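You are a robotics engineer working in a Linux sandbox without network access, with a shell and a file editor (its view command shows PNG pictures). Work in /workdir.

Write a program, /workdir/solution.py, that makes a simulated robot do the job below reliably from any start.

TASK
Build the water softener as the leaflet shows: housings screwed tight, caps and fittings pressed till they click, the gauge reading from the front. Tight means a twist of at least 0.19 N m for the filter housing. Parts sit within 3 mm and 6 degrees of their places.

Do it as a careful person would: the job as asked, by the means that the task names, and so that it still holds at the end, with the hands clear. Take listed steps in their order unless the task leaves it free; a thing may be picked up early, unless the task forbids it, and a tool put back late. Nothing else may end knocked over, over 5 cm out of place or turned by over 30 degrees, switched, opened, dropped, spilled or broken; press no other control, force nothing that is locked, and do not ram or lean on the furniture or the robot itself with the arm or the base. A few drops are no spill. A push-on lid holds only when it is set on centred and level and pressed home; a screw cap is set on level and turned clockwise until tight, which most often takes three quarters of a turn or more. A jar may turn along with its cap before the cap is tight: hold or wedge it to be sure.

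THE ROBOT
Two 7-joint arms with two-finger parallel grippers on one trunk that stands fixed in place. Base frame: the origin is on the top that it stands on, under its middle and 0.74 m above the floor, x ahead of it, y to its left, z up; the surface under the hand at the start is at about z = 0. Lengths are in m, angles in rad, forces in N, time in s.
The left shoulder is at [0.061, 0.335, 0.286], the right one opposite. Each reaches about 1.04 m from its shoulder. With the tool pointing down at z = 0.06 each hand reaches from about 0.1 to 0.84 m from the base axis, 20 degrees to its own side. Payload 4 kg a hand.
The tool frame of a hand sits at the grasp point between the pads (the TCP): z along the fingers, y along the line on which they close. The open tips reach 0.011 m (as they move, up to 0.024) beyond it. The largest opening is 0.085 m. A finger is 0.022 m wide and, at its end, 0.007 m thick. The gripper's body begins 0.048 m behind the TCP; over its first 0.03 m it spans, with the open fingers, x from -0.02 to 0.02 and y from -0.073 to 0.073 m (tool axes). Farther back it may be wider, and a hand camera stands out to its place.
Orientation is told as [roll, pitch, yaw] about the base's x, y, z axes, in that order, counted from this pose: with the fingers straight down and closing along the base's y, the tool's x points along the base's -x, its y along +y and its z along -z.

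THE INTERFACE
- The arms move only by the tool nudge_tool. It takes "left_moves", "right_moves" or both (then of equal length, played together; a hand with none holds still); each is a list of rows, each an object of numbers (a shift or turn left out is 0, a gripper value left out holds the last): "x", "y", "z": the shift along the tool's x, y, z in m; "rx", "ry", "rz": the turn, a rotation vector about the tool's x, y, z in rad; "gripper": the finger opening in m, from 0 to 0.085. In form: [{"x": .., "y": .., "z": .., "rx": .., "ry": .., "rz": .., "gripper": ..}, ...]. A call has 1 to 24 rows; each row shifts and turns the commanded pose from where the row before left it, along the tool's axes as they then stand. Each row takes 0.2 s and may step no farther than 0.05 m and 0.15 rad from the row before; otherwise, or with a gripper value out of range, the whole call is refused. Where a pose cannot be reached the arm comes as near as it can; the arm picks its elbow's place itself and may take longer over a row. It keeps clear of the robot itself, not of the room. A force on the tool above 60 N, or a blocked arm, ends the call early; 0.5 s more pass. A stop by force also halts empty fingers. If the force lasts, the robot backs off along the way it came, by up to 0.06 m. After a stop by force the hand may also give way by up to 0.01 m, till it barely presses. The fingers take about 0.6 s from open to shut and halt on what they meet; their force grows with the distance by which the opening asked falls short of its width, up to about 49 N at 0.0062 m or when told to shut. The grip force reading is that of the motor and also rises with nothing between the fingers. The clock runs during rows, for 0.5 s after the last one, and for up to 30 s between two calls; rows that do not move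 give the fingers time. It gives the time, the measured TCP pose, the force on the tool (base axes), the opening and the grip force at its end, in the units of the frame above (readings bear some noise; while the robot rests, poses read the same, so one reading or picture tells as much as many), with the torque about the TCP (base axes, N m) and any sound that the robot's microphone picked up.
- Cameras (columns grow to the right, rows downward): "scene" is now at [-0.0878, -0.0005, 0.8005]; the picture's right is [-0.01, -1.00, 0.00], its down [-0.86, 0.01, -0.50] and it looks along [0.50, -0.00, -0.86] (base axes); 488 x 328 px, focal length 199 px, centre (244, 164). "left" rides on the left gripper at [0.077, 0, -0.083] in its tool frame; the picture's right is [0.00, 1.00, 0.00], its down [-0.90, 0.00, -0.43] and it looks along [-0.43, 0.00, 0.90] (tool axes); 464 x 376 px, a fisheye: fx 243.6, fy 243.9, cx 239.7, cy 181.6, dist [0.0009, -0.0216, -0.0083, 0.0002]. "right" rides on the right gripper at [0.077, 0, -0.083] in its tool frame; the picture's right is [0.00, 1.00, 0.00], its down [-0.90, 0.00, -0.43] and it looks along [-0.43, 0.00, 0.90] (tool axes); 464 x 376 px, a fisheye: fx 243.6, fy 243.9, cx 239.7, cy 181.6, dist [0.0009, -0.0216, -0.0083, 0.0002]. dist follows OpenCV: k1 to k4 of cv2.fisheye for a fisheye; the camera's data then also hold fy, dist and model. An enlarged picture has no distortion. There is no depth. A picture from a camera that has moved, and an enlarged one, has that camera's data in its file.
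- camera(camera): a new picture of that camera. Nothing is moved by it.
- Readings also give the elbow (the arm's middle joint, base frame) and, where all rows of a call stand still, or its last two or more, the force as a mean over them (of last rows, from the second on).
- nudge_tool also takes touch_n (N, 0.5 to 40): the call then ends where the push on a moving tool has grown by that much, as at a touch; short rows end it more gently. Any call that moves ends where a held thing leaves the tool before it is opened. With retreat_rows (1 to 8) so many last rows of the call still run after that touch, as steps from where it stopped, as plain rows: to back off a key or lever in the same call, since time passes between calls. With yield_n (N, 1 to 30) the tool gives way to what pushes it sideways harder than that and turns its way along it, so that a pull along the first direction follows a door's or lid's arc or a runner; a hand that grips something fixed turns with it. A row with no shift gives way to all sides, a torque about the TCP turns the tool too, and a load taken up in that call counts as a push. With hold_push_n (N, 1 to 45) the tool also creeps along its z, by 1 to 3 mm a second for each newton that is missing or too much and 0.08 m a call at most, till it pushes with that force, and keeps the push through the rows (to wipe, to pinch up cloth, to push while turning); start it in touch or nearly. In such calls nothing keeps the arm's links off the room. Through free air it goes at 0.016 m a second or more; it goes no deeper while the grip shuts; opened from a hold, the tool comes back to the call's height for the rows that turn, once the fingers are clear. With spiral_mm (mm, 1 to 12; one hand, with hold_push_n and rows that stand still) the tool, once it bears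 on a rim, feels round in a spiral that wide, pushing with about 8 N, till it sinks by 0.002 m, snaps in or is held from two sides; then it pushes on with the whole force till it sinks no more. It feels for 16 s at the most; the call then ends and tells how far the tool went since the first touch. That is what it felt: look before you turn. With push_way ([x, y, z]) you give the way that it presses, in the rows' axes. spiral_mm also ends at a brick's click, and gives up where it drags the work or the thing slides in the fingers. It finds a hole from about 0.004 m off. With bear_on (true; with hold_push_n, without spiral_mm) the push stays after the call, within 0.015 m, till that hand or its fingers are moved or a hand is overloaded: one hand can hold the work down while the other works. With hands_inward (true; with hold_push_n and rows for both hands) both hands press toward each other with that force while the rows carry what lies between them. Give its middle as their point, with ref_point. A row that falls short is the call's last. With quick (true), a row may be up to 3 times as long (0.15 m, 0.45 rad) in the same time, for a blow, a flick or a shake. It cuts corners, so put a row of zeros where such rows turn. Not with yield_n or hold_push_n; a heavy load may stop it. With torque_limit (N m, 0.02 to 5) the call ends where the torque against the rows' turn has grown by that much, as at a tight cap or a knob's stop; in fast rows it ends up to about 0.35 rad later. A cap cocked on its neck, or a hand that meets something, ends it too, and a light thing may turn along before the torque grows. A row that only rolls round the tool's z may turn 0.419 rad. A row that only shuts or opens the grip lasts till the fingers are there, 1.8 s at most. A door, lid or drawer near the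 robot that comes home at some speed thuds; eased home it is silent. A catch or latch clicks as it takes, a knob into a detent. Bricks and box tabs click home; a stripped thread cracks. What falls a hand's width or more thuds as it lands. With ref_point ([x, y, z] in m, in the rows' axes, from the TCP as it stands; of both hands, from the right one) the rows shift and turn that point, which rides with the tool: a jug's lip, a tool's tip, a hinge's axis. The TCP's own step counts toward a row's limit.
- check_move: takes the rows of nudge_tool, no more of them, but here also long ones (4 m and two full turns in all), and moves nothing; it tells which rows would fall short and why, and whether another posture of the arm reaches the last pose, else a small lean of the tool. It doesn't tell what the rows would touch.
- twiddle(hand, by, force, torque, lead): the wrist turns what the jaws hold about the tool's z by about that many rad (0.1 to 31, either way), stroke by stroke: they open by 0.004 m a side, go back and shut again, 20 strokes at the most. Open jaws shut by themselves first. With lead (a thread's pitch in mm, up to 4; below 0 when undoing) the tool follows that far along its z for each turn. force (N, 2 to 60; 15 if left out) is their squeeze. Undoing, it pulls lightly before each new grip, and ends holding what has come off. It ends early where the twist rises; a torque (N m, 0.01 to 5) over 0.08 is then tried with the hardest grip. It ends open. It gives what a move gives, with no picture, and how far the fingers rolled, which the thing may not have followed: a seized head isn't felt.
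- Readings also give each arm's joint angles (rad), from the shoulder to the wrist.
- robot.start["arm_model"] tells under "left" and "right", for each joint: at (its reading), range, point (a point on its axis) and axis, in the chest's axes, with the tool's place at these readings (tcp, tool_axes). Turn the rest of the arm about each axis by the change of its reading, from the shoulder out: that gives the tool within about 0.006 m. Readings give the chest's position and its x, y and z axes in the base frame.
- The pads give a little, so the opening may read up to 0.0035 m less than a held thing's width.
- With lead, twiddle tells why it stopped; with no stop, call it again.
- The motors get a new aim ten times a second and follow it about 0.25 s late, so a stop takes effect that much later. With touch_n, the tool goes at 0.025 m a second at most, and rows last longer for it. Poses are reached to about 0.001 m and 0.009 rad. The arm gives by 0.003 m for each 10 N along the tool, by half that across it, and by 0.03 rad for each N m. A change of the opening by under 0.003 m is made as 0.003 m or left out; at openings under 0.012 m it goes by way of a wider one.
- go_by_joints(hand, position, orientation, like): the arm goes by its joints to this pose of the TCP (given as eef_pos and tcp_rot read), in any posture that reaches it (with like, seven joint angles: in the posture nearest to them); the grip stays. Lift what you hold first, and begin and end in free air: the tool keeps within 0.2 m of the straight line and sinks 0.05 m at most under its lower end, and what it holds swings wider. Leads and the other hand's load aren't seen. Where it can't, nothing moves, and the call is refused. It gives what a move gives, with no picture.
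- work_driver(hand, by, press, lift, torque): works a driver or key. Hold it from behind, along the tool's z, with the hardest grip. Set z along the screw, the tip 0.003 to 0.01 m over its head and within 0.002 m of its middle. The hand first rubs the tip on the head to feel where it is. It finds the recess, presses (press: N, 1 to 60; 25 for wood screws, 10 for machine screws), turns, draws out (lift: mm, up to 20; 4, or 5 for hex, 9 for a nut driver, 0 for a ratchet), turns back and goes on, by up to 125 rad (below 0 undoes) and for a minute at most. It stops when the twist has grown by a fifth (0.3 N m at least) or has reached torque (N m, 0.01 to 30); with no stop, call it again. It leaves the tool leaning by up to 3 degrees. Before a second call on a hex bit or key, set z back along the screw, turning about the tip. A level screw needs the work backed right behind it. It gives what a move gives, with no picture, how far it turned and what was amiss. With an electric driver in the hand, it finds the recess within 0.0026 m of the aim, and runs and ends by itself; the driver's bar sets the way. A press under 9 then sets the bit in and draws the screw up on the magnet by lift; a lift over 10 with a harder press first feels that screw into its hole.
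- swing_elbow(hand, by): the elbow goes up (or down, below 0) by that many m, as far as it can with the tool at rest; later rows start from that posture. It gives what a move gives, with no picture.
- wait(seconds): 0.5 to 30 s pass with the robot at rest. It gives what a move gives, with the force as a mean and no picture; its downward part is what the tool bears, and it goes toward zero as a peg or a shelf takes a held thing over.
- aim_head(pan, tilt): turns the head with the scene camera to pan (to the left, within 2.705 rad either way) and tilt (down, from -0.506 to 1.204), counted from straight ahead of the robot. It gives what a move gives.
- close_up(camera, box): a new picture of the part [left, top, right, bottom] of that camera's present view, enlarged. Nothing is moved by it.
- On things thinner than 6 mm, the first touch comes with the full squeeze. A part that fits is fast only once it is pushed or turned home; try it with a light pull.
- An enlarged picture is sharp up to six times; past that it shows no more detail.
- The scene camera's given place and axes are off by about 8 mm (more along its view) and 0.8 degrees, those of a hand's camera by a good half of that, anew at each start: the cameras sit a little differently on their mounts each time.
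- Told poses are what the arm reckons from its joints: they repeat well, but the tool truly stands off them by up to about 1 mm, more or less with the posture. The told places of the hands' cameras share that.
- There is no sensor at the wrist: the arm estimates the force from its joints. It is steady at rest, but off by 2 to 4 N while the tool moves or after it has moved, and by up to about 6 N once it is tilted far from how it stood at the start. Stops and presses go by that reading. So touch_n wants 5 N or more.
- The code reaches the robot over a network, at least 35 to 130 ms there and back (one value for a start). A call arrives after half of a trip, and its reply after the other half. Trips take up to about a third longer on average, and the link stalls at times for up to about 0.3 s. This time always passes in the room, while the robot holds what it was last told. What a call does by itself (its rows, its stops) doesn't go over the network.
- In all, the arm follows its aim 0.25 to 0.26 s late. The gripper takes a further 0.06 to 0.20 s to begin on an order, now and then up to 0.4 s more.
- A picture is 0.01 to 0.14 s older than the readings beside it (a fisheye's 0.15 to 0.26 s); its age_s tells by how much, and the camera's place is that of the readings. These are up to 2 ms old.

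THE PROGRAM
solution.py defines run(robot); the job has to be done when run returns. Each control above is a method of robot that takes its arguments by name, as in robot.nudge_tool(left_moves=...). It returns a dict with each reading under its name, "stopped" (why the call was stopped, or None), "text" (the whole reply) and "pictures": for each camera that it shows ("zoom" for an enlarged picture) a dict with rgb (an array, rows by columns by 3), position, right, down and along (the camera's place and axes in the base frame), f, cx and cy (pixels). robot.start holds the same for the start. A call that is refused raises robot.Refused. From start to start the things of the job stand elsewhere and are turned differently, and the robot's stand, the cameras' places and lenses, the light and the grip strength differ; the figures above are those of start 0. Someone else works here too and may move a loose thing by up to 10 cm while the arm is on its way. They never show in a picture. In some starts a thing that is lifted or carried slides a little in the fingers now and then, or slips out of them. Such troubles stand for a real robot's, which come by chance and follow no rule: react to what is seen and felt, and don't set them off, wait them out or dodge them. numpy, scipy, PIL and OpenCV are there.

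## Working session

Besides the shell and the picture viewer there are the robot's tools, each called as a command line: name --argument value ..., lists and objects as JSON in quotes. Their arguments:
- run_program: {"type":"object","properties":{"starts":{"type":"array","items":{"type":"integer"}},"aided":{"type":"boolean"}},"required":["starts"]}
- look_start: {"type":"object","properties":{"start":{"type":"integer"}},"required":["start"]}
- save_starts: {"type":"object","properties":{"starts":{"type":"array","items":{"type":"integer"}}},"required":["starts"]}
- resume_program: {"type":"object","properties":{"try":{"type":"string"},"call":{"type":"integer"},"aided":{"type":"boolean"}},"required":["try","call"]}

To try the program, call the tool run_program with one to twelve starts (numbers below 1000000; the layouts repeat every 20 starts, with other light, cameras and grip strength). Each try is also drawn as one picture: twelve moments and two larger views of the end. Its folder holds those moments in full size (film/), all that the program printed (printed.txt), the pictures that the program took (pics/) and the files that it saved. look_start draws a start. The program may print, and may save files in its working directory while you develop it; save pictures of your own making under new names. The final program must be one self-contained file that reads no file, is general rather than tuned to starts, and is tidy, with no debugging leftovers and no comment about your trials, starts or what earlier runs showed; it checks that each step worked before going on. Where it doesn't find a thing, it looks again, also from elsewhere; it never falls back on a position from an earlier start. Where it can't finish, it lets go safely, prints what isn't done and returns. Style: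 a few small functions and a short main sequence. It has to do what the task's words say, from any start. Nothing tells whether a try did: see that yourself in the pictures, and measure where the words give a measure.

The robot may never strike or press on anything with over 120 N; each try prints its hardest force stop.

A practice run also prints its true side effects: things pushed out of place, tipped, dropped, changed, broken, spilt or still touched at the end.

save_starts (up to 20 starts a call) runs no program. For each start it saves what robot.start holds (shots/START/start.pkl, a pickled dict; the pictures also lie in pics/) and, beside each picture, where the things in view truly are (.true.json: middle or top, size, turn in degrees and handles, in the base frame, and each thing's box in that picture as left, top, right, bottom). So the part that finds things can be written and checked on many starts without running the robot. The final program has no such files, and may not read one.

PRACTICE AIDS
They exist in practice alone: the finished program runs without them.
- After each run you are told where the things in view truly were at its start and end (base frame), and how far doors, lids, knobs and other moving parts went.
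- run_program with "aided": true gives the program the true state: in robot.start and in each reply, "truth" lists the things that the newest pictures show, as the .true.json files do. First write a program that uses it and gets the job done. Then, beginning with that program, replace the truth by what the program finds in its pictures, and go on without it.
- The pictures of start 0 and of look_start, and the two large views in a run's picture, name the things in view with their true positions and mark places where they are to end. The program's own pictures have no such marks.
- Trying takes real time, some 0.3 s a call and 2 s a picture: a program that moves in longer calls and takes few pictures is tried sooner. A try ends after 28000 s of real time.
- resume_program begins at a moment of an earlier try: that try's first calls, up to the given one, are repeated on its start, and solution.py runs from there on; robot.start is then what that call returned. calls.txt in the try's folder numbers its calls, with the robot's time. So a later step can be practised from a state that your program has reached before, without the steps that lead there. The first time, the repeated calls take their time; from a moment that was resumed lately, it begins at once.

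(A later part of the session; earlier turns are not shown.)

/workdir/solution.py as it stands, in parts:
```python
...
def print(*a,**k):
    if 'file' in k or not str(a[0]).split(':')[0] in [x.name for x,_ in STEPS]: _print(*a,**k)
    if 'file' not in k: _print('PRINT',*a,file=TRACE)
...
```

```bash
cd /workdir && cat src/e_find.py; cat tmp/dry.sh
```

```text
# ---------------------------------------------------------------- finding things

def span(kind):
    """The width of an enlarged picture of a thing."""
    return 0.04 + np.hypot(kind.height, 2 * kind.radius)


def scene_tiles(robot):
    """The middle of the scene camera's view in six enlarged pictures."""
    boxes = [[left, top, left + 122, top + 122] for left in (76, 183, 290) for top in (55, 160)]
    return [robot.close_up(camera="scene", box=box)["pictures"]["zoom"] for box in boxes]


def spot_base(robot, arms):
    """The base's rough pose by the scene camera, which looks again with the hands raised and the head turned."""
    pose, clear = find_base(View(robot.start["pictures"]["scene"]))
    for pan in (0, 0.5, -0.5):
        if clear > 0.62:
            break
        for arm in arms:
            arm.slide(frame((-0.04, 0.1 * arm.shoulder[1], 0.03)) @ arm.aim)
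        robot.aim_head(pan=pan, tilt=1.0)
        pose, clear = clearest([(pose, clear), find_base(View(robot.camera(camera="scene")["pictures"]["scene"]))])
    if clear < 0.3:
        raise Trouble("the base is not to be seen")
    return pose


def tour(arms, arm, table, height):
    """Wide views of the base from two places in two headings, with the tool's poses."""
    poses = frame(raised(table.base, height)[:3, 3], turn("z", HEADINGS) @ DOWN)[:, None] @ frame([(0, -0.055, 0), (0, 0.055, 0)])
    cost, joints = rate(arm, table, poses.reshape(-1, 4, 4), arm.width, 0)
    cost = np.minimum(cost, 100).reshape(-1, 2).sum(1)
    way = abs(joints[::2] - arm.joints).max(1)[:, None] + abs(joints[::2, None] - joints[::2]).max(2)
    total = cost[:, None] + cost + way + 8 * np.maximum(np.cos(HEADINGS[:, None] - HEADINGS), -0.8)
    first, second = np.unravel_index(total.argmin(), total.shape)
    poses = [*poses[first], *poses[second]]
    for i in range(4):
        go(arms, arm, table, *poses[i:])
        yield arm.look(), arm.pose


def calibrate_arm(arms, arm, table):
    """Finds how the hand's camera sits on the tool and tints its pictures; gives the base's pose as this arm sees it."""
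    for enough in (20, 16, 12):
        shots = list(tour(arms, arm, table, 0.18))
        rough, clear = clearest(find_base(view) for view, _ in shots[::-3])
        gains = np.median([white_balance(view, rough) for view, _ in shots], 0)
        mount, base, sights, miss = calibrate([(View(view.picture, gains=gains), tool) for view, tool in shots], rough)
        if sights >= enough and miss < 0.6:
            arm.mount, arm.gains, table.base = mount, gains, base
            return base
        if clear > 0.4:
            table.base = rough
    raise Trouble("the hand's camera does not show the base clearly")


def outlook(arms, table, point, slant=0, unlike=None, side=(0, 0, 0)):
    """Brings a hand's camera to where it sees a point: with at least this slant, not from the given place, and
    as far as it can from the given side."""
    options = []
    for rank, arm in enumerate(arms):
        shifts = frame([(x, y, -0.26) for x in (0, 0.1) for y in (-0.2, -0.1, 0, 0.1, 0.2)])
        poses = np.vstack([arm.aim[None], *(frame(point * (1, 1, 0), turn("z", HEADINGS[::2]) @ DOWN)[:, None] @ shifts)])
        cost, joints = rate(arm, table, poses, arm.width, 0)
        cost += 1 + rank + abs(joints - arm.joints).max(1) + 40 * np.maximum(0.13 - poses[:, 0, 3], 0)
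        cost[0] = 0
        eyes = carry(poses, [CAMERA])[:, 0]
        x, y, z = np.einsum("nij,ni->jn", poses[:, :3, :3], point - eyes)
        cost[(x < -0.6 * z) | (x > 0.15 * z) | (abs(y) > 0.62 * z) | (z > 0.45)] = np.inf
        hidden = table.distance(np.linspace(point, eyes, 30)[3:]).min(0) < 0.012
        cost += 8 * hidden + 8 * (np.hypot(x, y) < slant * z) - 15 * ((eyes - point) @ side) / z
        if unlike is not None:
            cost[np.linalg.norm(eyes - unlike, axis=1) < 0.1] = np.inf
        options.append((cost.min(), cost.argmin(), arm, poses[cost.argmin()]))
    cost, index, arm, pose = min(options, key=lambda option: option[0])
    if np.isinf(cost):
        raise OutOfReach("no camera gets near enough")
    if index:
        go(arms, arm, table, pose)
    return arm


def confirm(arms, table, hint, seen_from):
    """Looks closely, from another place, at what seemed to be a thing; tells whether it is one.
    At first only the nipples are taken to lie. Whatever has toppled since is also looked at from both its ends."""
    kind = hint.kind
    mark, width = carry(hint.pose, [(0, 0, kind.mark)])[0], span(kind) + 0.03 + 1.5 * abs(kind.height / 2 - kind.mark)
    hint.pose = examine([outlook(arms, table, mark, 0.3 * (kind is HOUSING), seen_from).look(mark, width)], hint, 0.02)
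    if hint.pose is None or not table.admits(hint):
        return False
    if hint.pitch == 0 or not table.spots:
        return hint.pitch == 0 or kind in (INLET, OUTLET)
    axis = hint.pose[:3, 2 if hint.pitch == LYING else 0]
    views = [outlook(arms, table, hint.middle, 0.4, side=side).look(hint.middle, span(kind)) for side in (-axis, axis)]
    hint.pose = examine(views, hint, 0.008, 1.15, keep=0)
    return hint.pose is not None and table.admits(hint)


def follow_hints(arms, table, views, kinds, near, blanks):
    """Tries what some wide views show of the missing things, the likeliest first, but no blank more than twice."""
    for kind in [kind for kind in kinds if kind in table.missing()]:
        looks = [kind.looks[0], kind.looks[-1]][:1 + (kind is GAUGE and bool(table.spots))]       # its dial may be hidden
        hints = [(clear - 0.6 * max(cdist([hint.place], table.places()).min() - 0.1, 0), hint, view.eye)
                 for view, look in product(views, looks) for hint, clear in detect(view, kind, table, look)]
        hints.sort(key=lambda entry: 0.5 * np.linalg.norm(entry[1].place - near) * bool(table.spots) - entry[0])
        for worth, hint, eye in hints[:8]:
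            place = hint.place
            tried = sum(other is kind and np.linalg.norm(blank - place) < 0.03 for other, blank in blanks)
            if worth > 0.7 * kind.sure and tried < 2 and kind in table.missing() and table.admits(hint):
                blanks.append((kind, place))
                with suppress(OutOfReach):
                    if confirm(arms, table, hint, eye):
                        table.things.append(hint)


def overviews(arms, table, near):
    """Wide views from ever more places, beginning near one."""
    eye, grid = None, np.mgrid[0:0.9:0.17, -0.68:0.7:0.17, 0:1].reshape(3, -1).T
    grid = grid[cdist(grid, table.places()).min(1) < 0.2]
    for count, point in enumerate([near, near, *grid[np.argsort(np.linalg.norm(grid - near, axis=1))]]):
        if count == 2:
            scene = View(arms[0].robot.camera(camera="scene")["pictures"]["scene"])
            shift = table.base[:3, 3] - fit_base([scene], table.marks(), table.base, (0.016, 0.008, 0.004, 0.002))[0][:3, 3]
            yield [View(tile, frame(shift)) for tile in scene_tiles(arms[0].robot)]
        with suppress(OutOfReach):
            view = outlook(arms, table, point + (0, 0, 0.02), 0.3, eye).look()
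            eye = view.eye
            yield [view]


def search(arms, table, kinds, near):
    """Looks for the missing things of these kinds until all are found or no view is left."""
    places, blanks = overviews(arms, table, near), []
    while set(kinds) & set(table.missing()) and (views := next(places, None)):
        follow_hints(arms, table, views, kinds, near, blanks)


def survey(robot, arms, table):
    """Finds the base, calibrates the hands' cameras on it and finds the parts."""
    table.base = rough = spot_base(robot, arms)
    tiles = scene_tiles(robot)
    table.glimpses = [hint.place for tile, kind in product(tiles, (RING, HOUSING))
                      for hint, clear in detect(View(tile), kind, table, kind.looks[0]) if clear > 0.65 and hint.pitch == 0]
    for arm in arms:
        withdraw(arm, table)
    arms.sort(key=lambda arm: np.linalg.norm(arm.aim[:2, 3] - rough[:2, 3]))
    first, second = (calibrate_arm(arms, arm, table) for arm in tuple(arms))
    if gap(first, second)[0] < 0.004:
        table.base = frame((first[:3, 3] + second[:3, 3]) / 2, Rotation.from_matrix([first[:3, :3], second[:3, :3]]).mean().as_matrix())
    kinds = RING, INLET, HOUSING, CAP, RESIN, OUTLET, CARBON, SEDIMENT, GAUGE, KNOB     # the plainest to see come first
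    follow_hints(arms, table, [View(tile, frame(table.base[:3, 3] - rough[:3, 3])) for tile in tiles], kinds, rough[:3, 3], [])
    table.glimpses = []
    search(arms, table, kinds, table.places()[-1])
    table.spots = [(thing.place, thing.kind.radius) for thing in table.things if thing.pitch == 0]


def check_base(arms, arm, table):
    """Corrects the base's pose from where the hand is; if that shows too little, the hand goes round to find it."""
    views, marks, steps = [arm.look()], table.marks(), (0.004, 0.002, 0.001)
    roughs = fit_base(views, marks, table.base, steps)[0], table.base
    pose, agreeing = clearest(refine_base(views, marks, table.base, rough) for rough in roughs)
    if agreeing < 1 + (abs(carry(pose, BASE_CORNERS) - carry(table.base, BASE_CORNERS)).max() > 0.0016):
        views = [view for view, _ in tour(arms, arm, table, 0.28)]
        poses = (frame(around(np.zeros(3), 0.12, 0.008))[:, None] @ table.base @ spin(np.arange(-6, 7) * 0.08)).reshape(-1, 4, 4)
        starts = poses[peaks(match(views[::2], BASE_EDGE, poses, 0.008), poses[:, :3, 3], 5, 0.02)]
        roughs = [fit_base(views, marks, start, steps)[0] for start in starts] + [table.base]
        pose, agreeing = clearest(refine_base(views, marks, rough, rough) for rough in roughs)
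        if agreeing < 3:
            raise Trouble("the base is not to be seen")
    table.move_base(pose)
#!/bin/sh
cd /workdir/tmp; export OMP_NUM_THREADS=1; rm -f fails/*
python dry.py $1 $2 "range(0,20,2)" > d0.txt 2>&1 & python dry.py $1 $2 "range(1,20,2)" > d1.txt 2>&1; wait
cat d0.txt d1.txt | cut -c1-170
```

```bash
cd /workdir && cat > build.sh <<'E'
#!/bin/sh
cd /workdir
python - "$1" <<'P'
import sys
names=['a_head','b_arm','c_plan','d_see','e_find','f_work']+([] if sys.argv[1]=='final' else ['z_dev'])
open('solution.py','w').write('\n\n\n'.join(open(f'src/{n}.py').read().strip('\n') for n in names)+'\n')
P
python -m pyflakes solution.py 2>/dev/null; python -m py_compile solution.py
E
./build.sh final; wc -l solution.py; awk '{print length}' solution.py | sort -n | tail -1
python - <<'E'
import ast,re
s=open('/workdir/solution.py').read(); t=ast.parse(s)
names=set()
for n in ast.walk(t):
    if isinstance(n,(ast.FunctionDef,ast.ClassDef)): names.add(n.name)
    if isinstance(n,ast.Import) or isinstance(n,ast.ImportFrom):
        for a in n.names: names.add(a.asname or a.name)
for n in t.body:
    if isinstance(n,ast.Assign):
        for x in ast.walk(n.targets[0]):
            if isinstance(x,ast.Name): names.add(x.id)
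print([n for n in names if len(re.findall(r'\b'+n+r'\b',s))<2])
for f in ast.walk(t):
    if isinstance(f,ast.FunctionDef):
        used={x.id for x in ast.walk(f) if isinstance(x,ast.Name) and isinstance(x.ctx,ast.Load)}
        un=[a.arg for a in f.args.args if a.arg not in used and a.arg!='self']+[x.id for x in ast.walk(f) if isinstance(x,ast.Name) and isinstance(x.ctx,ast.Store) and x.id not in used and x.id!='_']
        if un: print(f.name,un)
print(re.findall(r'open\(|pickle|truth|print\(.*',s))
E
./build.sh; time tmp/dry.sh 0 1 | tail -24
```

```text
1448 solution.py
142
['run', '__lt__']
['print(f"{kind.name}: {trouble}")', 'print("The water softener is built.")', 'print(f"Stopped, as {trouble}. Not done: {\', \'.join(kind.name for kind, _ in STEPS[done:])}.")']
0 t 664 swings 79 cpu 5 leaf 0.018 wall 0.112 arm 0.09 thing 0.013  
2 t 704 swings 81 cpu 5 leaf 0.002 wall 0.119 arm 0.08 thing 0.014  
4 t 665 swings 78 cpu 9 leaf 0.041 wall 0.079 arm 0.09 thing 0.014  
6 t 800 swings 106 cpu 15 leaf 0.021 wall 0.073 arm 0.076 thing 0.014  
8 t 709 swings 90 cpu 11 leaf 0.017 wall 0.083 arm 0.086 thing 0.014  
10 t 682 swings 83 cpu 6 leaf 0.017 wall 0.094 arm 0.061 thing 0.013  
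12 t 876 swings 119 cpu 16 leaf 0.013 wall 0.071 arm 0.041 thing 0.011  
14 t 666 swings 77 cpu 5 leaf 0.031 wall 0.109 arm 0.076 thing 0.013  
16 t 680 swings 83 cpu 5 leaf 0.02 wall 0.085 arm 0.071 thing 0.013  
18 t 647 swings 79 cpu 5 leaf 0.049 wall 0.091 arm 0.073 thing 0.013  
1 t 722 swings 93 cpu 10 leaf -0.002 wall 0.091 arm 0.096 thing 0.013  
3 t 725 swings 89 cpu 10 leaf 0.017 wall 0.048 arm 0.169 thing 0.014  
5 t 652 swings 76 cpu 5 leaf 0.035 wall 0.09 arm 0.076 thing 0.013  
7 t 720 swings 86 cpu 10 leaf 0.031 wall 0.052 arm 0.104 thing 0.014  
9 t 707 swings 93 cpu 5 leaf -0.003 wall 0.075 arm 0.068 thing 0.014  
11 t 721 swings 97 cpu 5 leaf 0.035 wall 0.051 arm 0.142 thing 0.014  
13 t 721 swings 94 cpu 5 leaf 0.034 wall 0.111 arm 0.066 thing 0.014  
15 t 761 swings 91 cpu 14 leaf 0.021 wall 0.062 arm 0.052 thing 0.005  
17 t 683 swings 88 cpu 5 leaf 0.029 wall 0.097 arm 0.093 thing 0.013  
19 t 802 swings 109 cpu 16 leaf 0.016 wall 0.073 arm 0.066 thing 0.003  
real	1m25.910s
user	2m38.420s
sys	0m9.299s
```

```bash
cd /workdir && ./build.sh final && rm -rf src_038 && cp -r src src_038 && cp solution.py src_038/solution_final.py && md5sum solution.py && tail -22 solution.py
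```

```text
6cbacb9bc40a97efd10565414de70f2a  solution.py
            near = arms[0].pose[:3, 3] * (1, 1, 0)
            if not searches_left:
                break
    raise Trouble(f"the {kind.name} could not be fitted")


def run(robot):
    arms, table, done = [Arm(robot, "left"), Arm(robot, "right")], Table(), 0
    arms[0].other, arms[1].other = arms[::-1]
    try:
        survey(robot, arms, table)
        for kind, seat in STEPS:
            thing = fit_part(arms, table, kind, seat)
            if kind is GAUGE:
                true_up_gauge(arms, table, thing)
            done += 1
        print("The water softener is built.")
    except Trouble as trouble:
        print(f"Stopped, as {trouble}. Not done: {', '.join(kind.name for kind, _ in STEPS[done:])}.")
        with suppress(Trouble):
            recover(arms, table)
    arms[0].rise(max(0.24 - arms[0].pose[2, 3], 0))
```

run_program --starts '[140,142,143,144,146,149,151,152,153,155,157,159]'

```text
start 140: the program ran to its end; ended at 1274 s after 609 calls; force stops 0; side effects: none; picture: runs/038_start140/film.png
truly, at the start (base frame, m): softener base middle [0.409, -0.153, 0.043], turned 131.0 degrees; sealing ring middle [0.177, -0.014, 0.009], turned -45.0 degrees; sediment cartridge middle [0.269, 0.078, 0.041], turned -45.0 degrees; sealing ring middle [0.124, 0.039, 0.009], turned -45.0 degrees; resin cartridge middle [0.216, 0.131, 0.041], turned -45.0 degrees; sealing ring middle [0.071, 0.092, 0.009], turned -45.0 degrees; carbon cartridge middle [0.163, 0.184, 0.041], turned -45.0 degrees; cartridge cap middle [0.221, 0.03, 0.011], turned -45.0 degrees; filter housing middle [0.662, -0.309, 0.06], turned -49.0 degrees; cartridge cap middle [0.168, 0.083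, 0.011], turned -45.0 degrees; filter housing middle [0.73, -0.372, 0.06], turned -49.0 degrees; cartridge cap middle [0.115, 0.136, 0.011], turned -45.0 degrees; filter housing middle [0.75, -0.265, 0.06], turned -49.0 degrees; inlet nipple middle [0.398, -0.375, 0.009], turned -60.0 degrees; outlet nipple middle [0.458, -0.426, 0.009], turned 97.0 degrees; pressure gauge middle [0.66, -0.443, 0.015], turned -49.0 degrees
truly, at the end (base frame, m): softener base middle [0.409, -0.152, 0.043], turned 129.0 degrees; sealing ring middle [0.445, -0.239, 0.051], turned -54.0 degrees; sediment cartridge middle [0.445, -0.239, 0.092], turned -145.0 degrees; sealing ring middle [0.387, -0.17, 0.051], turned -141.0 degrees; resin cartridge middle [0.387, -0.17, 0.092], turned -82.0 degrees; sealing ring middle [0.331, -0.1, 0.051], turned -52.0 degrees; carbon cartridge middle [0.331, -0.1, 0.092], turned -114.0 degrees; cartridge cap middle [0.445, -0.239, 0.128], turned -51.0 degrees; filter housing middle [0.444, -0.239, 0.09], turned -68.0 degrees; cartridge cap middle [0.387, -0.17, 0.128], turned -81.0 degrees; filter housing middle [0.331, -0.099, 0.09], turned 6.0 degrees; cartridge cap middle [0.331, -0.1, 0.128], turned -51.0 degrees; filter housing middle [0.387, -0.169, 0.09], turned -69.0 degrees; inlet nipple middle [0.515, -0.214, 0.056], turned 174.0 degrees; outlet nipple middle [0.37, -0.035, 0.056], turned -156.0 degrees; pressure gauge middle [0.468, -0.156, 0.045], turned 130.0 degrees
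The water softener is built.

start 142: the program ran to its end; ended at 1300 s after 625 calls; force stops 0; side effects: none; picture: runs/038_start142/film.png
truly, at the start (base frame, m): softener base middle [0.433, -0.192, 0.043], turned -175.0 degrees; sealing ring middle [0.177, -0.014, 0.009], turned -45.0 degrees; sediment cartridge middle [0.269, 0.078, 0.041], turned -45.0 degrees; sealing ring middle [0.124, 0.039, 0.009], turned -45.0 degrees; resin cartridge middle [0.216, 0.131, 0.041], turned -45.0 degrees; sealing ring middle [0.071, 0.092, 0.009], turned -45.0 degrees; carbon cartridge middle [0.163, 0.184, 0.041], turned -45.0 degrees; cartridge cap middle [0.221, 0.03, 0.011], turned -45.0 degrees; filter housing middle [0.685, -0.311, 0.06], turned -48.0 degrees; cartridge cap middle [0.168, 0.083, 0.011], turned -45.0 degrees; filter housing middle [0.754, -0.373, 0.06], turned -48.0 degrees; cartridge cap middle [0.115, 0.136, 0.011], turned -45.0 degrees; filter housing middle [0.773, -0.266, 0.06], turned -48.0 degrees; inlet nipple middle [0.47, -0.479, 0.009], turned -19.0 degrees; outlet nipple middle [0.523, -0.454, 0.009], turned -176.0 degrees; pressure gauge middle [0.684, -0.445, 0.015], turned -48.0 degrees
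truly, at the end (base frame, m): softener base middle [0.432, -0.192, 0.043], turned -175.0 degrees; sealing ring middle [0.524, -0.213, 0.051], turned -116.0 degrees; sediment cartridge middle [0.524, -0.212, 0.092], turned -132.0 degrees; sealing ring middle [0.434, -0.22, 0.051], turned -131.0 degrees; resin cartridge middle [0.434, -0.22, 0.092], turned -146.0 degrees; sealing ring middle [0.345, -0.227, 0.051], turned -41.0 degrees; carbon cartridge middle [0.345, -0.226, 0.092], turned 34.0 degrees; cartridge cap middle [0.524, -0.212, 0.128], turned 35.0 degrees; filter housing middle [0.524, -0.213, 0.09], turned -59.0 degrees; cartridge cap middle [0.434, -0.22, 0.128], turned 34.0 degrees; filter housing middle [0.345, -0.227, 0.09], turned -72.0 degrees; cartridge cap middle [0.345, -0.226, 0.128], turned 34.0 degrees; filter housing middle [0.434, -0.22, 0.09], turned -59.0 degrees; inlet nipple middle [0.543, -0.14, 0.056], turned -100.0 degrees; outlet nipple middle [0.314, -0.158, 0.056], turned -26.0 degrees; pressure gauge middle [0.469, -0.146, 0.045], turned -174.0 degrees
cartridge cap: it is no longer where it was
The water softener is built.

start 143: the program ran to its end; ended at 1360 s after 669 calls; force stops 0; side effects: none; picture: runs/038_start143/film.png
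truly, at the start (base frame, m): softener base middle [0.444, 0.158, 0.043], turned 48.0 degrees; sealing ring middle [0.552, 0.389, 0.009], turned -135.0 degrees; sediment cartridge middle [0.643, 0.297, 0.041], turned -135.0 degrees; sealing ring middle [0.605, 0.442, 0.009], turned -135.0 degrees; resin cartridge middle [0.697, 0.35, 0.041], turned -135.0 degrees; sealing ring middle [0.658, 0.495, 0.009], turned -135.0 degrees; carbon cartridge middle [0.75, 0.403, 0.041], turned -135.0 degrees; cartridge cap middle [0.595, 0.345, 0.011], turned -135.0 degrees; filter housing middle [0.224, -0.099, 0.06], turned -133.0 degrees; cartridge cap middle [0.648, 0.398, 0.011], turned -135.0 degrees; filter housing middle [0.169, -0.173, 0.06], turned -133.0 degrees; cartridge cap middle [0.701, 0.451, 0.011], turned -135.0 degrees; filter housing middle [0.277, -0.182, 0.06], turned -133.0 degrees; inlet nipple middle [0.185, 0.216, 0.009], turned -100.0 degrees; outlet nipple middle [0.108, -0.033, 0.013], turned 48.0 degrees; pressure gauge middle [0.09, -0.111, 0.015], turned -133.0 degrees
truly, at the end (base frame, m): softener base middle [0.445, 0.158, 0.043], turned 47.0 degrees; sealing ring middle [0.363, 0.111, 0.051], turned 153.0 degrees; sediment cartridge middle [0.364, 0.111, 0.092], turned -163.0 degrees; resin cartridge middle [0.425, 0.177, 0.092], turned -163.0 degrees; sealing ring middle [0.486, 0.243, 0.051], turned -163.0 degrees; carbon cartridge middle [0.485, 0.243, 0.092], turned -163.0 degrees; cartridge cap middle [0.364, 0.111, 0.128], turned -148.0 degrees; filter housing middle [0.363, 0.111, 0.09], turned -128.0 degrees; cartridge cap middle [0.425, 0.177, 0.128], turned -132.0 degrees; filter housing middle [0.485, 0.243, 0.09], turned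 -10.0 degrees; cartridge cap middle [0.485, 0.243, 0.128], turned -133.0 degrees; filter housing middle [0.424, 0.177, 0.09], turned -100.0 degrees; inlet nipple middle [0.398, 0.044, 0.056], turned 92.0 degrees; outlet nipple middle [0.554, 0.214, 0.056], turned -160.0 degrees; pressure gauge middle [0.449, 0.099, 0.045], turned 47.0 degrees; blending knob middle [0.503, 0.158, 0.044], turned 108.0 degrees
outlet nipple: the fingers did not close on it
outlet nipple: the fingers did not close on it
The water softener is built.

start 144: the program ran to its end; ended at 1269 s after 617 calls; force stops 2, the hardest at 60 N; side effects: none; picture: runs/038_start144/film.png
truly, at the start (base frame, m): softener base middle [0.352, -0.143, 0.043], turned 139.0 degrees; sealing ring middle [0.177, -0.014, 0.009], turned -45.0 degrees; sediment cartridge middle [0.269, 0.078, 0.041], turned -45.0 degrees; sealing ring middle [0.124, 0.039, 0.009], turned -45.0 degrees; resin cartridge middle [0.216, 0.131, 0.041], turned -45.0 degrees; sealing ring middle [0.071, 0.092, 0.009], turned -45.0 degrees; carbon cartridge middle [0.163, 0.184, 0.041], turned -45.0 degrees; cartridge cap middle [0.221, 0.03, 0.011], turned -45.0 degrees; filter housing middle [0.628, -0.326, 0.06], turned -44.0 degrees; cartridge cap middle [0.168, 0.083, 0.011], turned -45.0 degrees; filter housing middle [0.701, -0.383, 0.06], turned -44.0 degrees; cartridge cap middle [0.115, 0.136, 0.011], turned -45.0 degrees; filter housing middle [0.712, -0.276, 0.06], turned -44.0 degrees; inlet nipple middle [0.589, -0.472, 0.013], turned -44.0 degrees; outlet nipple middle [0.453, -0.34, 0.009], turned -8.0 degrees; pressure gauge middle [0.637, -0.46, 0.015], turned -44.0 degrees
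truly, at the end (base frame, m): softener base middle [0.35, -0.144, 0.043], turned 137.0 degrees; sealing ring middle [0.398, -0.225, 0.051], turned -58.0 degrees; sediment cartridge middle [0.398, -0.225, 0.092], turned -133.0 degrees; sealing ring middle [0.332, -0.164, 0.051], turned -131.0 degrees; resin cartridge middle [0.332, -0.164, 0.092], turned -73.0 degrees; sealing ring middle [0.266, -0.104, 0.051], turned -43.0 degrees; carbon cartridge middle [0.266, -0.103, 0.092], turned -103.0 degrees; cartridge cap middle [0.398, -0.225, 0.128], turned -72.0 degrees; filter housing middle [0.398, -0.226, 0.09], turned -26.0 degrees; cartridge cap middle [0.332, -0.164, 0.128], turned -73.0 degrees; filter housing middle [0.265, -0.103, 0.09], turned 19.0 degrees; cartridge cap middle [0.266, -0.103, 0.128], turned -73.0 degrees; filter housing middle [0.331, -0.165, 0.09], turned 20.0 degrees; inlet nipple middle [0.464, -0.19, 0.056], turned -178.0 degrees; outlet nipple middle [0.295, -0.034, 0.056], turned -163.0 degrees; pressure gauge middle [0.409, -0.14, 0.045], turned 137.0 degrees
inlet nipple: the fingers did not close on it
The water softener is built.

start 146: the program ran to its end; ended at 1327 s after 662 calls; force stops 0; side effects: none; picture: runs/038_start146/film.png
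truly, at the start (base frame, m): softener base middle [0.228, 0.036, 0.043], turned -114.0 degrees; sealing ring middle [0.215, 0.265, 0.009], turned -90.0 degrees; sediment cartridge middle [0.345, 0.265, 0.041], turned -90.0 degrees; sealing ring middle [0.215, 0.34, 0.009], turned -90.0 degrees; resin cartridge middle [0.345, 0.34, 0.041], turned -90.0 degrees; sealing ring middle [0.215, 0.415, 0.009], turned -90.0 degrees; carbon cartridge middle [0.345, 0.415, 0.041], turned -90.0 degrees; cartridge cap middle [0.277, 0.265, 0.011], turned -90.0 degrees; filter housing middle [0.311, -0.3, 0.06], turned -90.0 degrees; cartridge cap middle [0.277, 0.34, 0.011], turned -90.0 degrees; filter housing middle [0.321, -0.392, 0.06], turned -90.0 degrees; cartridge cap middle [0.277, 0.415, 0.011], turned -90.0 degrees; filter housing middle [0.406, -0.325, 0.06], turned -90.0 degrees; inlet nipple middle [0.129, -0.218, 0.009], turned -174.0 degrees; outlet nipple middle [0.186, -0.271, 0.013], turned 69.0 degrees; pressure gauge middle [0.221, -0.4, 0.015], turned -90.0 degrees
truly, at the end (base frame, m): softener base middle [0.229, 0.035, 0.043], turned -114.0 degrees; sealing ring middle [0.29, 0.106, 0.051], turned -128.0 degrees; sediment cartridge middle [0.29, 0.107, 0.092], turned -143.0 degrees; sealing ring middle [0.254, 0.024, 0.051], turned -40.0 degrees; resin cartridge middle [0.254, 0.024, 0.092], turned -158.0 degrees; sealing ring middle [0.219, -0.059, 0.051], turned -114.0 degrees; carbon cartridge middle [0.218, -0.059, 0.092], turned 172.0 degrees; cartridge cap middle [0.29, 0.107, 0.128], turned -98.0 degrees; filter housing middle [0.29, 0.106, 0.09], turned 8.0 degrees; cartridge cap middle [0.254, 0.024, 0.128], turned -84.0 degrees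; filter housing middle [0.218, -0.059, 0.09], turned 53.0 degrees; cartridge cap middle [0.218, -0.059, 0.128], turned -83.0 degrees; filter housing middle [0.254, 0.024, 0.09], turned 22.0 degrees; inlet nipple middle [0.235, 0.158, 0.056], turned -7.0 degrees; outlet nipple middle [0.143, -0.053, 0.056], turned 29.0 degrees; pressure gauge middle [0.205, 0.089, 0.045], turned -113.0 degrees
outlet nipple: the hand did not get round it
The water softener is built.

start 149: the program ran to its end; ended at 1381 s after 697 calls; force stops 0; side effects: none; picture: runs/038_start149/film.png
truly, at the start (base frame, m): softener base middle [0.27, 0.13, 0.043], turned -12.0 degrees; sealing ring middle [0.215, 0.315, 0.009], turned -90.0 degrees; sediment cartridge middle [0.345, 0.315, 0.041], turned -90.0 degrees; sealing ring middle [0.215, 0.39, 0.009], turned -90.0 degrees; resin cartridge middle [0.345, 0.39, 0.041], turned -90.0 degrees; sealing ring middle [0.215, 0.465, 0.009], turned -90.0 degrees; carbon cartridge middle [0.345, 0.465, 0.041], turned -90.0 degrees; cartridge cap middle [0.277, 0.315, 0.011], turned -90.0 degrees; filter housing middle [0.352, -0.25, 0.06], turned -95.0 degrees; cartridge cap middle [0.277, 0.39, 0.011], turned -90.0 degrees; filter housing middle [0.354, -0.342, 0.06], turned -95.0 degrees; cartridge cap middle [0.277, 0.465, 0.011], turned -90.0 degrees; filter housing middle [0.445, -0.282, 0.06], turned -95.0 degrees; inlet nipple middle [0.184, -0.092, 0.009], turned 54.0 degrees; outlet nipple middle [0.131, -0.169, 0.009], turned -143.0 degrees; pressure gauge middle [0.254, -0.342, 0.015], turned -95.0 degrees
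truly, at the end (base frame, m): softener base middle [0.27, 0.13, 0.043], turned -12.0 degrees; sediment cartridge middle [0.188, 0.176, 0.092], turned 167.0 degrees; sealing ring middle [0.275, 0.158, 0.051], turned -102.0 degrees; resin cartridge middle [0.275, 0.158, 0.092], turned -177.0 degrees; sealing ring middle [0.363, 0.14, 0.051], turned -72.0 degrees; carbon cartridge middle [0.364, 0.139, 0.092], turned -177.0 degrees; cartridge cap middle [0.188, 0.176, 0.128], turned -103.0 degrees; filter housing middle [0.187, 0.176, 0.09], turned -46.0 degrees; cartridge cap middle [0.275, 0.158, 0.128], turned -87.0 degrees; filter housing middle [0.363, 0.139, 0.09], turned -91.0 degrees; cartridge cap middle [0.364, 0.139, 0.128], turned -72.0 degrees; filter housing middle [0.275, 0.158, 0.09], turned -165.0 degrees; inlet nipple middle [0.148, 0.112, 0.056], turned 34.0 degrees; outlet nipple middle [0.373, 0.065, 0.056], turned 168.0 degrees; pressure gauge middle [0.222, 0.097, 0.045], turned -13.0 degrees; blending knob middle [0.3, 0.08, 0.044], turned -137.0 degrees
filter housing: the base is not to be seen
outlet nipple: it slipped out of the fingers
The water softener is built.

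start 151: the program ran to its end; ended at 1282 s after 630 calls; force stops 0; side effects: none; picture: runs/038_start151/film.png
truly, at the start (base frame, m): softener base middle [0.407, 0.151, 0.043], turned -138.0 degrees; sealing ring middle [0.552, 0.389, 0.009], turned -135.0 degrees; sediment cartridge middle [0.643, 0.297, 0.041], turned -135.0 degrees; sealing ring middle [0.605, 0.442, 0.009], turned -135.0 degrees; resin cartridge middle [0.697, 0.35, 0.041], turned -135.0 degrees; sealing ring middle [0.658, 0.495, 0.009], turned -135.0 degrees; carbon cartridge middle [0.75, 0.403, 0.041], turned -135.0 degrees; cartridge cap middle [0.595, 0.345, 0.011], turned -135.0 degrees; filter housing middle [0.22, -0.079, 0.06], turned -126.0 degrees; cartridge cap middle [0.648, 0.398, 0.011], turned -135.0 degrees; filter housing middle [0.175, -0.159, 0.06], turned -126.0 degrees; cartridge cap middle [0.701, 0.451, 0.011], turned -135.0 degrees; filter housing middle [0.283, -0.155, 0.06], turned -126.0 degrees; inlet nipple middle [0.11, 0.108, 0.009], turned -150.0 degrees; outlet nipple middle [0.187, 0.145, 0.009], turned -84.0 degrees; pressure gauge middle [0.089, -0.107, 0.015], turned -126.0 degrees
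truly, at the end (base frame, m): softener base middle [0.406, 0.152, 0.043], turned -140.0 degrees; sediment cartridge middle [0.493, 0.189, 0.092], turned -170.0 degrees; sealing ring middle [0.425, 0.13, 0.051], turned 145.0 degrees; resin cartridge middle [0.425, 0.13, 0.092], turned -170.0 degrees; carbon cartridge middle [0.356, 0.072, 0.092], turned 145.0 degrees; cartridge cap middle [0.493, 0.189, 0.128], turned -140.0 degrees; filter housing middle [0.493, 0.189, 0.09], turned -70.0 degrees; cartridge cap middle [0.425, 0.13, 0.128], turned -170.0 degrees; filter housing middle [0.356, 0.072, 0.09], turned -177.0 degrees; cartridge cap middle [0.356, 0.072, 0.128], turned -170.0 degrees; filter housing middle [0.425, 0.131, 0.09], turned -45.0 degrees; inlet nipple middle [0.466, 0.259, 0.056], turned -94.0 degrees; outlet nipple middle [0.291, 0.11, 0.056], turned 85.0 degrees; pressure gauge middle [0.409, 0.211, 0.045], turned -139.0 degrees; blending knob middle [0.348, 0.159, 0.044], turned -61.0 degrees; leaflet middle [0.59, -0.025, 0.133], turned -135.0 degrees
The water softener is built.

start 152: the program ran to its end; ended at 1504 s after 763 calls; force stops 0; side effects: none; picture: runs/038_start152/film.png
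truly, at the start (base frame, m): softener base middle [0.178, 0.063, 0.043], turned -99.0 degrees; sealing ring middle [0.165, 0.315, 0.009], turned -90.0 degrees; sediment cartridge middle [0.295, 0.315, 0.041], turned -90.0 degrees; sealing ring middle [0.165, 0.39, 0.009], turned -90.0 degrees; resin cartridge middle [0.295, 0.39, 0.041], turned -90.0 degrees; sealing ring middle [0.165, 0.465, 0.009], turned -90.0 degrees; carbon cartridge middle [0.295, 0.465, 0.041], turned -90.0 degrees; cartridge cap middle [0.227, 0.315, 0.011], turned -90.0 degrees; filter housing middle [0.269, -0.243, 0.06], turned -88.0 degrees; cartridge cap middle [0.227, 0.39, 0.011], turned -90.0 degrees; filter housing middle [0.282, -0.334, 0.06], turned -88.0 degrees; cartridge cap middle [0.227, 0.465, 0.011], turned -90.0 degrees; filter housing middle [0.365, -0.264, 0.06], turned -88.0 degrees; inlet nipple middle [0.114, -0.123, 0.009], turned 59.0 degrees; outlet nipple middle [0.026, -0.184, 0.009], turned -127.0 degrees; pressure gauge middle [0.183, -0.346, 0.015], turned -88.0 degrees
truly, at the end (base frame, m): softener base middle [0.178, 0.063, 0.043], turned -99.0 degrees; sealing ring middle [0.22, 0.147, 0.051], turned -54.0 degrees; sediment cartridge middle [0.221, 0.147, 0.092], turned -89.0 degrees; resin cartridge middle [0.206, 0.058, 0.092], turned -89.0 degrees; sealing ring middle [0.191, -0.03, 0.051], turned -99.0 degrees; carbon cartridge middle [0.191, -0.03, 0.092], turned 171.0 degrees; cartridge cap middle [0.221, 0.147, 0.128], turned -85.0 degrees; filter housing middle [0.221, 0.147, 0.09], turned -56.0 degrees; cartridge cap middle [0.206, 0.058, 0.128], turned -70.0 degrees; filter housing middle [0.192, -0.031, 0.09], turned -52.0 degrees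; cartridge cap middle [0.191, -0.03, 0.128], turned -69.0 degrees; filter housing middle [0.206, 0.058, 0.09], turned 10.0 degrees; inlet nipple middle [0.155, 0.183, 0.056], turned 124.0 degrees; outlet nipple middle [0.117, -0.044, 0.056], turned -83.0 degrees; pressure gauge middle [0.143, 0.109, 0.045], turned -99.0 degrees; blending knob middle [0.13, 0.03, 0.044], turned -23.0 degrees
The water softener is built.

start 153: the program ran to its end; ended at 1247 s after 600 calls; force stops 0; side effects: none; picture: runs/038_start153/film.png
truly, at the start (base frame, m): softener base middle [0.372, 0.075, 0.043], turned 142.0 degrees; sealing ring middle [0.315, 0.365, 0.009], turned -90.0 degrees; sediment cartridge middle [0.445, 0.365, 0.041], turned -90.0 degrees; sealing ring middle [0.315, 0.44, 0.009], turned -90.0 degrees; resin cartridge middle [0.445, 0.44, 0.041], turned -90.0 degrees; sealing ring middle [0.315, 0.515, 0.009], turned -90.0 degrees; carbon cartridge middle [0.445, 0.515, 0.041], turned -90.0 degrees; cartridge cap middle [0.377, 0.365, 0.011], turned -90.0 degrees; filter housing middle [0.426, -0.202, 0.06], turned -92.0 degrees; cartridge cap middle [0.377, 0.44, 0.011], turned -90.0 degrees; filter housing middle [0.433, -0.295, 0.06], turned -92.0 degrees; cartridge cap middle [0.377, 0.515, 0.011], turned -90.0 degrees; filter housing middle [0.52, -0.231, 0.06], turned -92.0 degrees; inlet nipple middle [0.222, -0.119, 0.009], turned 92.0 degrees; outlet nipple middle [0.175, -0.068, 0.009], turned -89.0 degrees; pressure gauge middle [0.332, -0.299, 0.015], turned -92.0 degrees
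truly, at the end (base frame, m): softener base middle [0.373, 0.076, 0.043], turned 142.0 degrees; sediment cartridge middle [0.426, -0.002, 0.092], turned -173.0 degrees; sealing ring middle [0.356, 0.053, 0.051], turned 172.0 degrees; resin cartridge middle [0.355, 0.054, 0.092], turned 157.0 degrees; carbon cartridge middle [0.285, 0.11, 0.092], turned 157.0 degrees; cartridge cap middle [0.426, -0.002, 0.128], turned -99.0 degrees; filter housing middle [0.426, -0.002, 0.09], turned -85.0 degrees; cartridge cap middle [0.355, 0.054, 0.128], turned -98.0 degrees; filter housing middle [0.284, 0.109, 0.09], turned -22.0 degrees; cartridge cap middle [0.285, 0.11, 0.128], turned 157.0 degrees; filter housing middle [0.355, 0.054, 0.09], turned -84.0 degrees; inlet nipple middle [0.49, 0.039, 0.056], turned -128.0 degrees; outlet nipple middle [0.309, 0.181, 0.056], turned 67.0 degrees; pressure gauge middle [0.431, 0.085, 0.045], turned 143.0 degrees; blending knob middle [0.368, 0.134, 0.044], turned 35.0 degrees; leaflet middle [0.635, 0.1, 0.133], turned -90.0 degrees
filter housing: it slipped out of the fingers
The water softener is built.

start 155: the program ran to its end; ended at 1421 s after 736 calls; force stops 0; side effects: none; picture: runs/038_start155/film.png
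truly, at the start (base frame, m): softener base middle [0.209, 0.033, 0.043], turned -112.0 degrees; sealing ring middle [0.165, 0.315, 0.009], turned -90.0 degrees; sediment cartridge middle [0.295, 0.315, 0.041], turned -90.0 degrees; sealing ring middle [0.165, 0.39, 0.009], turned -90.0 degrees; resin cartridge middle [0.295, 0.39, 0.041], turned -90.0 degrees; sealing ring middle [0.165, 0.465, 0.009], turned -90.0 degrees; carbon cartridge middle [0.295, 0.465, 0.041], turned -90.0 degrees; cartridge cap middle [0.227, 0.315, 0.011], turned -90.0 degrees; filter housing middle [0.265, -0.22, 0.06], turned -90.0 degrees; cartridge cap middle [0.227, 0.39, 0.011], turned -90.0 degrees; filter housing middle [0.275, -0.312, 0.06], turned -90.0 degrees; cartridge cap middle [0.227, 0.465, 0.011], turned -90.0 degrees; filter housing middle [0.36, -0.245, 0.06], turned -90.0 degrees; inlet nipple middle [0.048, -0.241, 0.009], turned -38.0 degrees; outlet nipple middle [0.199, -0.222, 0.013], turned 28.0 degrees; pressure gauge middle [0.175, -0.32, 0.015], turned -90.0 degrees
truly, at the end (base frame, m): softener base middle [0.209, 0.033, 0.043], turned -113.0 degrees; sediment cartridge middle [0.27, 0.106, 0.092], turned -83.0 degrees; sealing ring middle [0.236, 0.022, 0.051], turned -112.0 degrees; resin cartridge middle [0.236, 0.023, 0.092], turned -98.0 degrees; sealing ring middle [0.201, -0.06, 0.051], turned -113.0 degrees; carbon cartridge middle [0.201, -0.06, 0.092], turned 157.0 degrees; cartridge cap middle [0.27, 0.106, 0.128], turned -82.0 degrees; filter housing middle [0.27, 0.105, 0.09], turned -52.0 degrees; cartridge cap middle [0.236, 0.023, 0.128], turned -83.0 degrees; filter housing middle [0.201, -0.061, 0.09], turned -22.0 degrees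; cartridge cap middle [0.201, -0.06, 0.128], turned -67.0 degrees; filter housing middle [0.235, 0.022, 0.09], turned -3.0 degrees; inlet nipple middle [0.214, 0.156, 0.056], turned -96.0 degrees; outlet nipple middle [0.126, -0.057, 0.056], turned 157.0 degrees; pressure gauge middle [0.185, 0.086, 0.045], turned -113.0 degrees; blending knob middle [0.154, 0.012, 0.044], turned 38.0 degrees
pressure gauge: it slipped out of the fingers
The water softener is built.

start 157: the program ran to its end; ended at 1335 s after 708 calls; force stops 0; side effects: none; picture: runs/038_start157/film.png
truly, at the start (base frame, m): softener base middle [0.366, 0.145, 0.043], turned -38.0 degrees; sealing ring middle [0.315, 0.365, 0.009], turned -90.0 degrees; sediment cartridge middle [0.445, 0.365, 0.041], turned -90.0 degrees; sealing ring middle [0.315, 0.44, 0.009], turned -90.0 degrees; resin cartridge middle [0.445, 0.44, 0.041], turned -90.0 degrees; sealing ring middle [0.315, 0.515, 0.009], turned -90.0 degrees; carbon cartridge middle [0.445, 0.515, 0.041], turned -90.0 degrees; cartridge cap middle [0.377, 0.365, 0.011], turned -90.0 degrees; filter housing middle [0.433, -0.212, 0.06], turned -94.0 degrees; cartridge cap middle [0.377, 0.44, 0.011], turned -90.0 degrees; filter housing middle [0.436, -0.304, 0.06], turned -94.0 degrees; cartridge cap middle [0.377, 0.515, 0.011], turned -90.0 degrees; filter housing middle [0.526, -0.244, 0.06], turned -94.0 degrees; inlet nipple middle [0.206, -0.048, 0.009], turned -2.0 degrees; outlet nipple middle [0.215, -0.16, 0.009], turned -116.0 degrees; pressure gauge middle [0.336, -0.305, 0.015], turned -94.0 degrees
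truly, at the end (base frame, m): softener base middle [0.366, 0.145, 0.043], turned -38.0 degrees; sediment cartridge middle [0.314, 0.223, 0.092], turned -128.0 degrees; sealing ring middle [0.384, 0.167, 0.051], turned -66.0 degrees; resin cartridge middle [0.384, 0.168, 0.092], turned -113.0 degrees; sealing ring middle [0.454, 0.112, 0.051], turned -173.0 degrees; carbon cartridge middle [0.454, 0.112, 0.092], turned -113.0 degrees; cartridge cap middle [0.314, 0.223, 0.128], turned -113.0 degrees; filter housing middle [0.313, 0.223, 0.09], turned -73.0 degrees; cartridge cap middle [0.384, 0.168, 0.128], turned -128.0 degrees; filter housing middle [0.454, 0.111, 0.09], turned 5.0 degrees; cartridge cap middle [0.454, 0.112, 0.128], turned -158.0 degrees; filter housing middle [0.384, 0.167, 0.09], turned -87.0 degrees; inlet nipple middle [0.25, 0.183, 0.056], turned -143.0 degrees; outlet nipple middle [0.43, 0.04, 0.056], turned -16.0 degrees; pressure gauge middle [0.308, 0.136, 0.045], turned -39.0 degrees; blending knob middle [0.371, 0.087, 0.044], turned 52.0 degrees
sealing ring: it is no longer where it was
outlet nipple: the hand did not get round it
blending knob: it did not click
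The water softener is built.

start 159: the program ran to its end; ended at 1533 s after 816 calls; force stops 0; side effects: none; picture: runs/038_start159/film.png
truly, at the start (base frame, m): softener base middle [0.209, 0.064, 0.043], turned -95.0 degrees; sealing ring middle [0.214, 0.317, 0.009], turned -90.0 degrees; sediment cartridge middle [0.344, 0.318, 0.041], turned -90.0 degrees; sealing ring middle [0.213, 0.392, 0.009], turned -90.0 degrees; resin cartridge middle [0.343, 0.393, 0.041], turned -90.0 degrees; sealing ring middle [0.213, 0.467, 0.009], turned -90.0 degrees; carbon cartridge middle [0.343, 0.468, 0.041], turned -90.0 degrees; cartridge cap middle [0.276, 0.318, 0.011], turned -90.0 degrees; filter housing middle [0.315, -0.22, 0.06], turned -90.0 degrees; cartridge cap middle [0.275, 0.393, 0.011], turned -90.0 degrees; filter housing middle [0.325, -0.312, 0.06], turned -90.0 degrees; cartridge cap middle [0.275, 0.468, 0.011], turned -90.0 degrees; filter housing middle [0.41, -0.245, 0.06], turned -90.0 degrees; inlet nipple middle [0.091, -0.08, 0.009], turned 102.0 degrees; outlet nipple middle [0.203, -0.243, 0.013], turned 124.0 degrees; pressure gauge middle [0.225, -0.32, 0.015], turned -90.0 degrees
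truly, at the end (base frame, m): softener base middle [0.21, 0.064, 0.043], turned -95.0 degrees; sediment cartridge middle [0.245, 0.15, 0.092], turned -169.0 degrees; sealing ring middle [0.238, 0.062, 0.051], turned -109.0 degrees; resin cartridge middle [0.238, 0.061, 0.092], turned -169.0 degrees; sealing ring middle [0.23, -0.028, 0.051], turned -94.0 degrees; carbon cartridge middle [0.23, -0.029, 0.092], turned 100.0 degrees; cartridge cap middle [0.245, 0.15, 0.128], turned -80.0 degrees; filter housing middle [0.245, 0.151, 0.09], turned -64.0 degrees; cartridge cap middle [0.238, 0.061, 0.128], turned 55.0 degrees; filter housing middle [0.23, -0.028, 0.09], turned -32.0 degrees; cartridge cap middle [0.23, -0.029, 0.128], turned -79.0 degrees; filter housing middle [0.238, 0.061, 0.09], turned 12.0 degrees; inlet nipple middle [0.177, 0.182, 0.056], turned 100.0 degrees; outlet nipple middle [0.157, -0.047, 0.056], turned 56.0 degrees; pressure gauge middle [0.17, 0.107, 0.045], turned -94.0 degrees; blending knob middle [0.164, 0.027, 0.044], turned 85.0 degrees
cartridge cap: it is no longer where it was
pressure gauge: there is no free way for the hand
pressure gauge: there is no free way for the hand
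pressure gauge: there is no free way for the hand
pressure gauge: there is no free way for the hand
pressure gauge: there is no free way for the hand
pressure gauge: there is no free way for the hand
pressure gauge: there is no free way for the hand
pressure gauge: there is no free way for the hand
pressure gauge: there is no free way for the hand
The water softener is built.
```

```bash
cd /workdir && ls runs/038_start159 runs/038_start159/film | head -40; ls runs/038_start159/pics | wc -l; cat runs/038_start159/printed.txt | head; sed -n '600,640p' runs/038_start159/calls.txt | cut -c1-260
```

```text
runs/038_start159:
calls.txt
film
film.png
pics
printed.txt
solution.py

runs/038_start159/film:
00_0s.png
01_47s.png
02_82s.png
03_196s.png
04_263s.png
05_363s.png
06_451s.png
07_620s.png
08_861s.png
09_1181s.png
10_1312s.png
11_1533s.png
314
cartridge cap: it is no longer where it was
pressure gauge: there is no free way for the hand
pressure gauge: there is no free way for the hand
pressure gauge: there is no free way for the hand
pressure gauge: there is no free way for the hand
pressure gauge: there is no free way for the hand
pressure gauge: there is no free way for the hand
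pressure gauge: there is no free way for the hand
pressure gauge: there is no free way for the hand
pressure gauge: there is no free way for the hand
600 1180.8 s nudge_tool
601 1181.9 s wait
602 1182.0 s close_up
603 1184.8 s nudge_tool
604 1185.9 s wait
605 1186.0 s close_up
606 1188.3 s nudge_tool
607 1189.5 s nudge_tool
608 1190.5 s nudge_tool
609 1192.1 s nudge_tool
610 1194.5 s go_by_joints
611 1197.6 s go_by_joints
612 1198.7 s nudge_tool
613 1199.8 s wait
614 1199.9 s camera
615 1201.0 s wait
616 1201.1 s close_up
617 1202.1 s nudge_tool
618 1206.2 s nudge_tool
619 1208.2 s nudge_tool
620 1210.2 s nudge_tool
621 1212.1 s nudge_tool
622 1214.1 s nudge_tool
623 1215.1 s nudge_tool
624 1216.3 s nudge_tool
625 1219.4 s go_by_joints
626 1220.8 s nudge_tool
627 1223.1 s go_by_joints
628 1226.2 s go_by_joints
629 1227.6 s nudge_tool
630 1228.3 s nudge_tool
631 1229.4 s wait
632 1229.5 s close_up
633 1232.5 s nudge_tool
634 1233.6 s wait
635 1233.7 s close_up
636 1236.1 s nudge_tool
637 1237.2 s nudge_tool
638 1238.2 s nudge_tool
639 1239.7 s nudge_tool
640 1242.9 s go_by_joints
```

View /workdir/runs/038_start159/film.png

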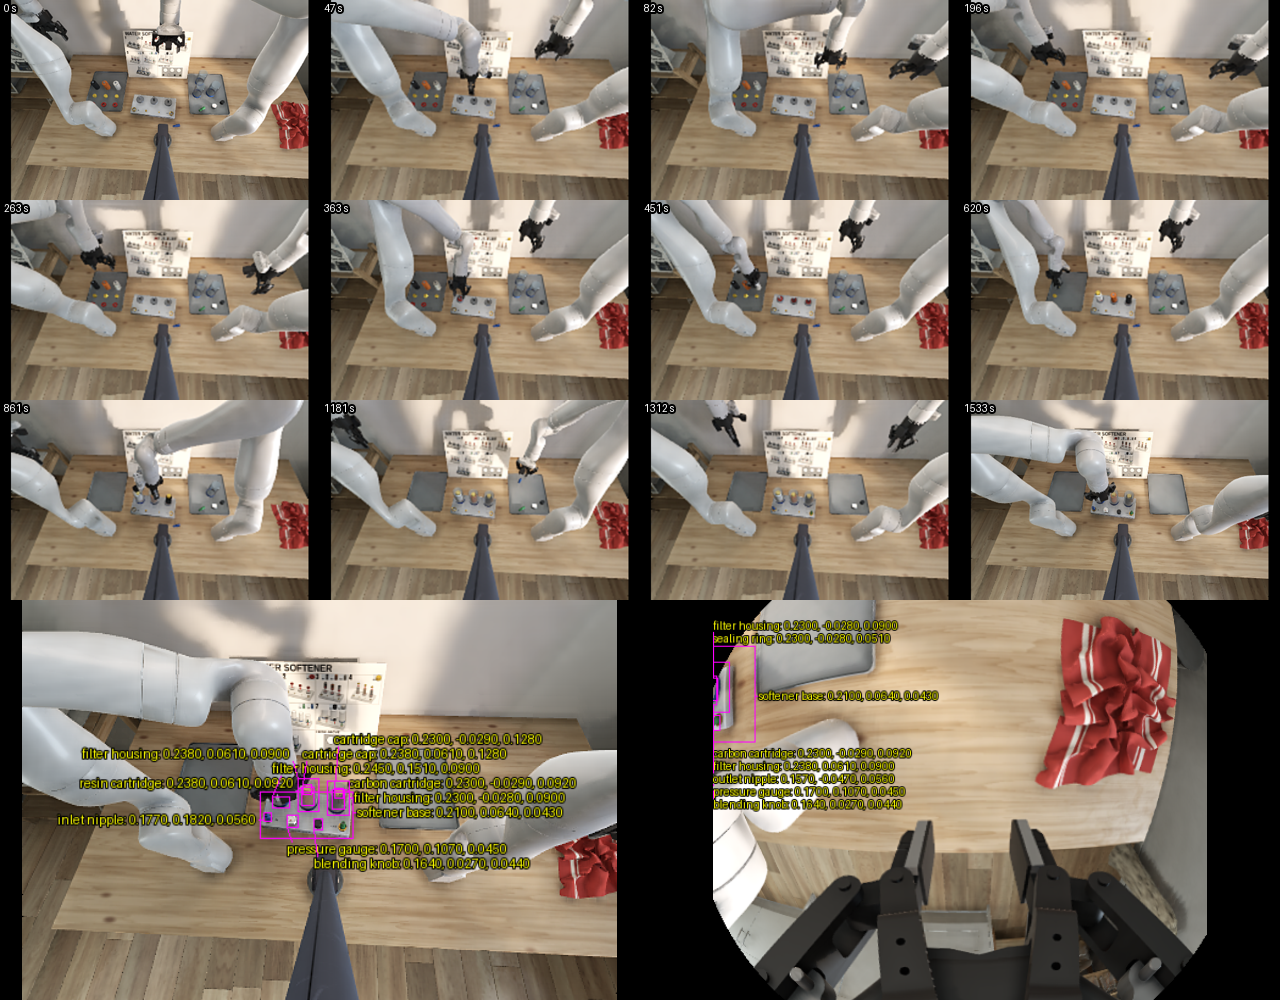

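```bash
cd /workdir && ./build.sh
```

```text
(no output)
```

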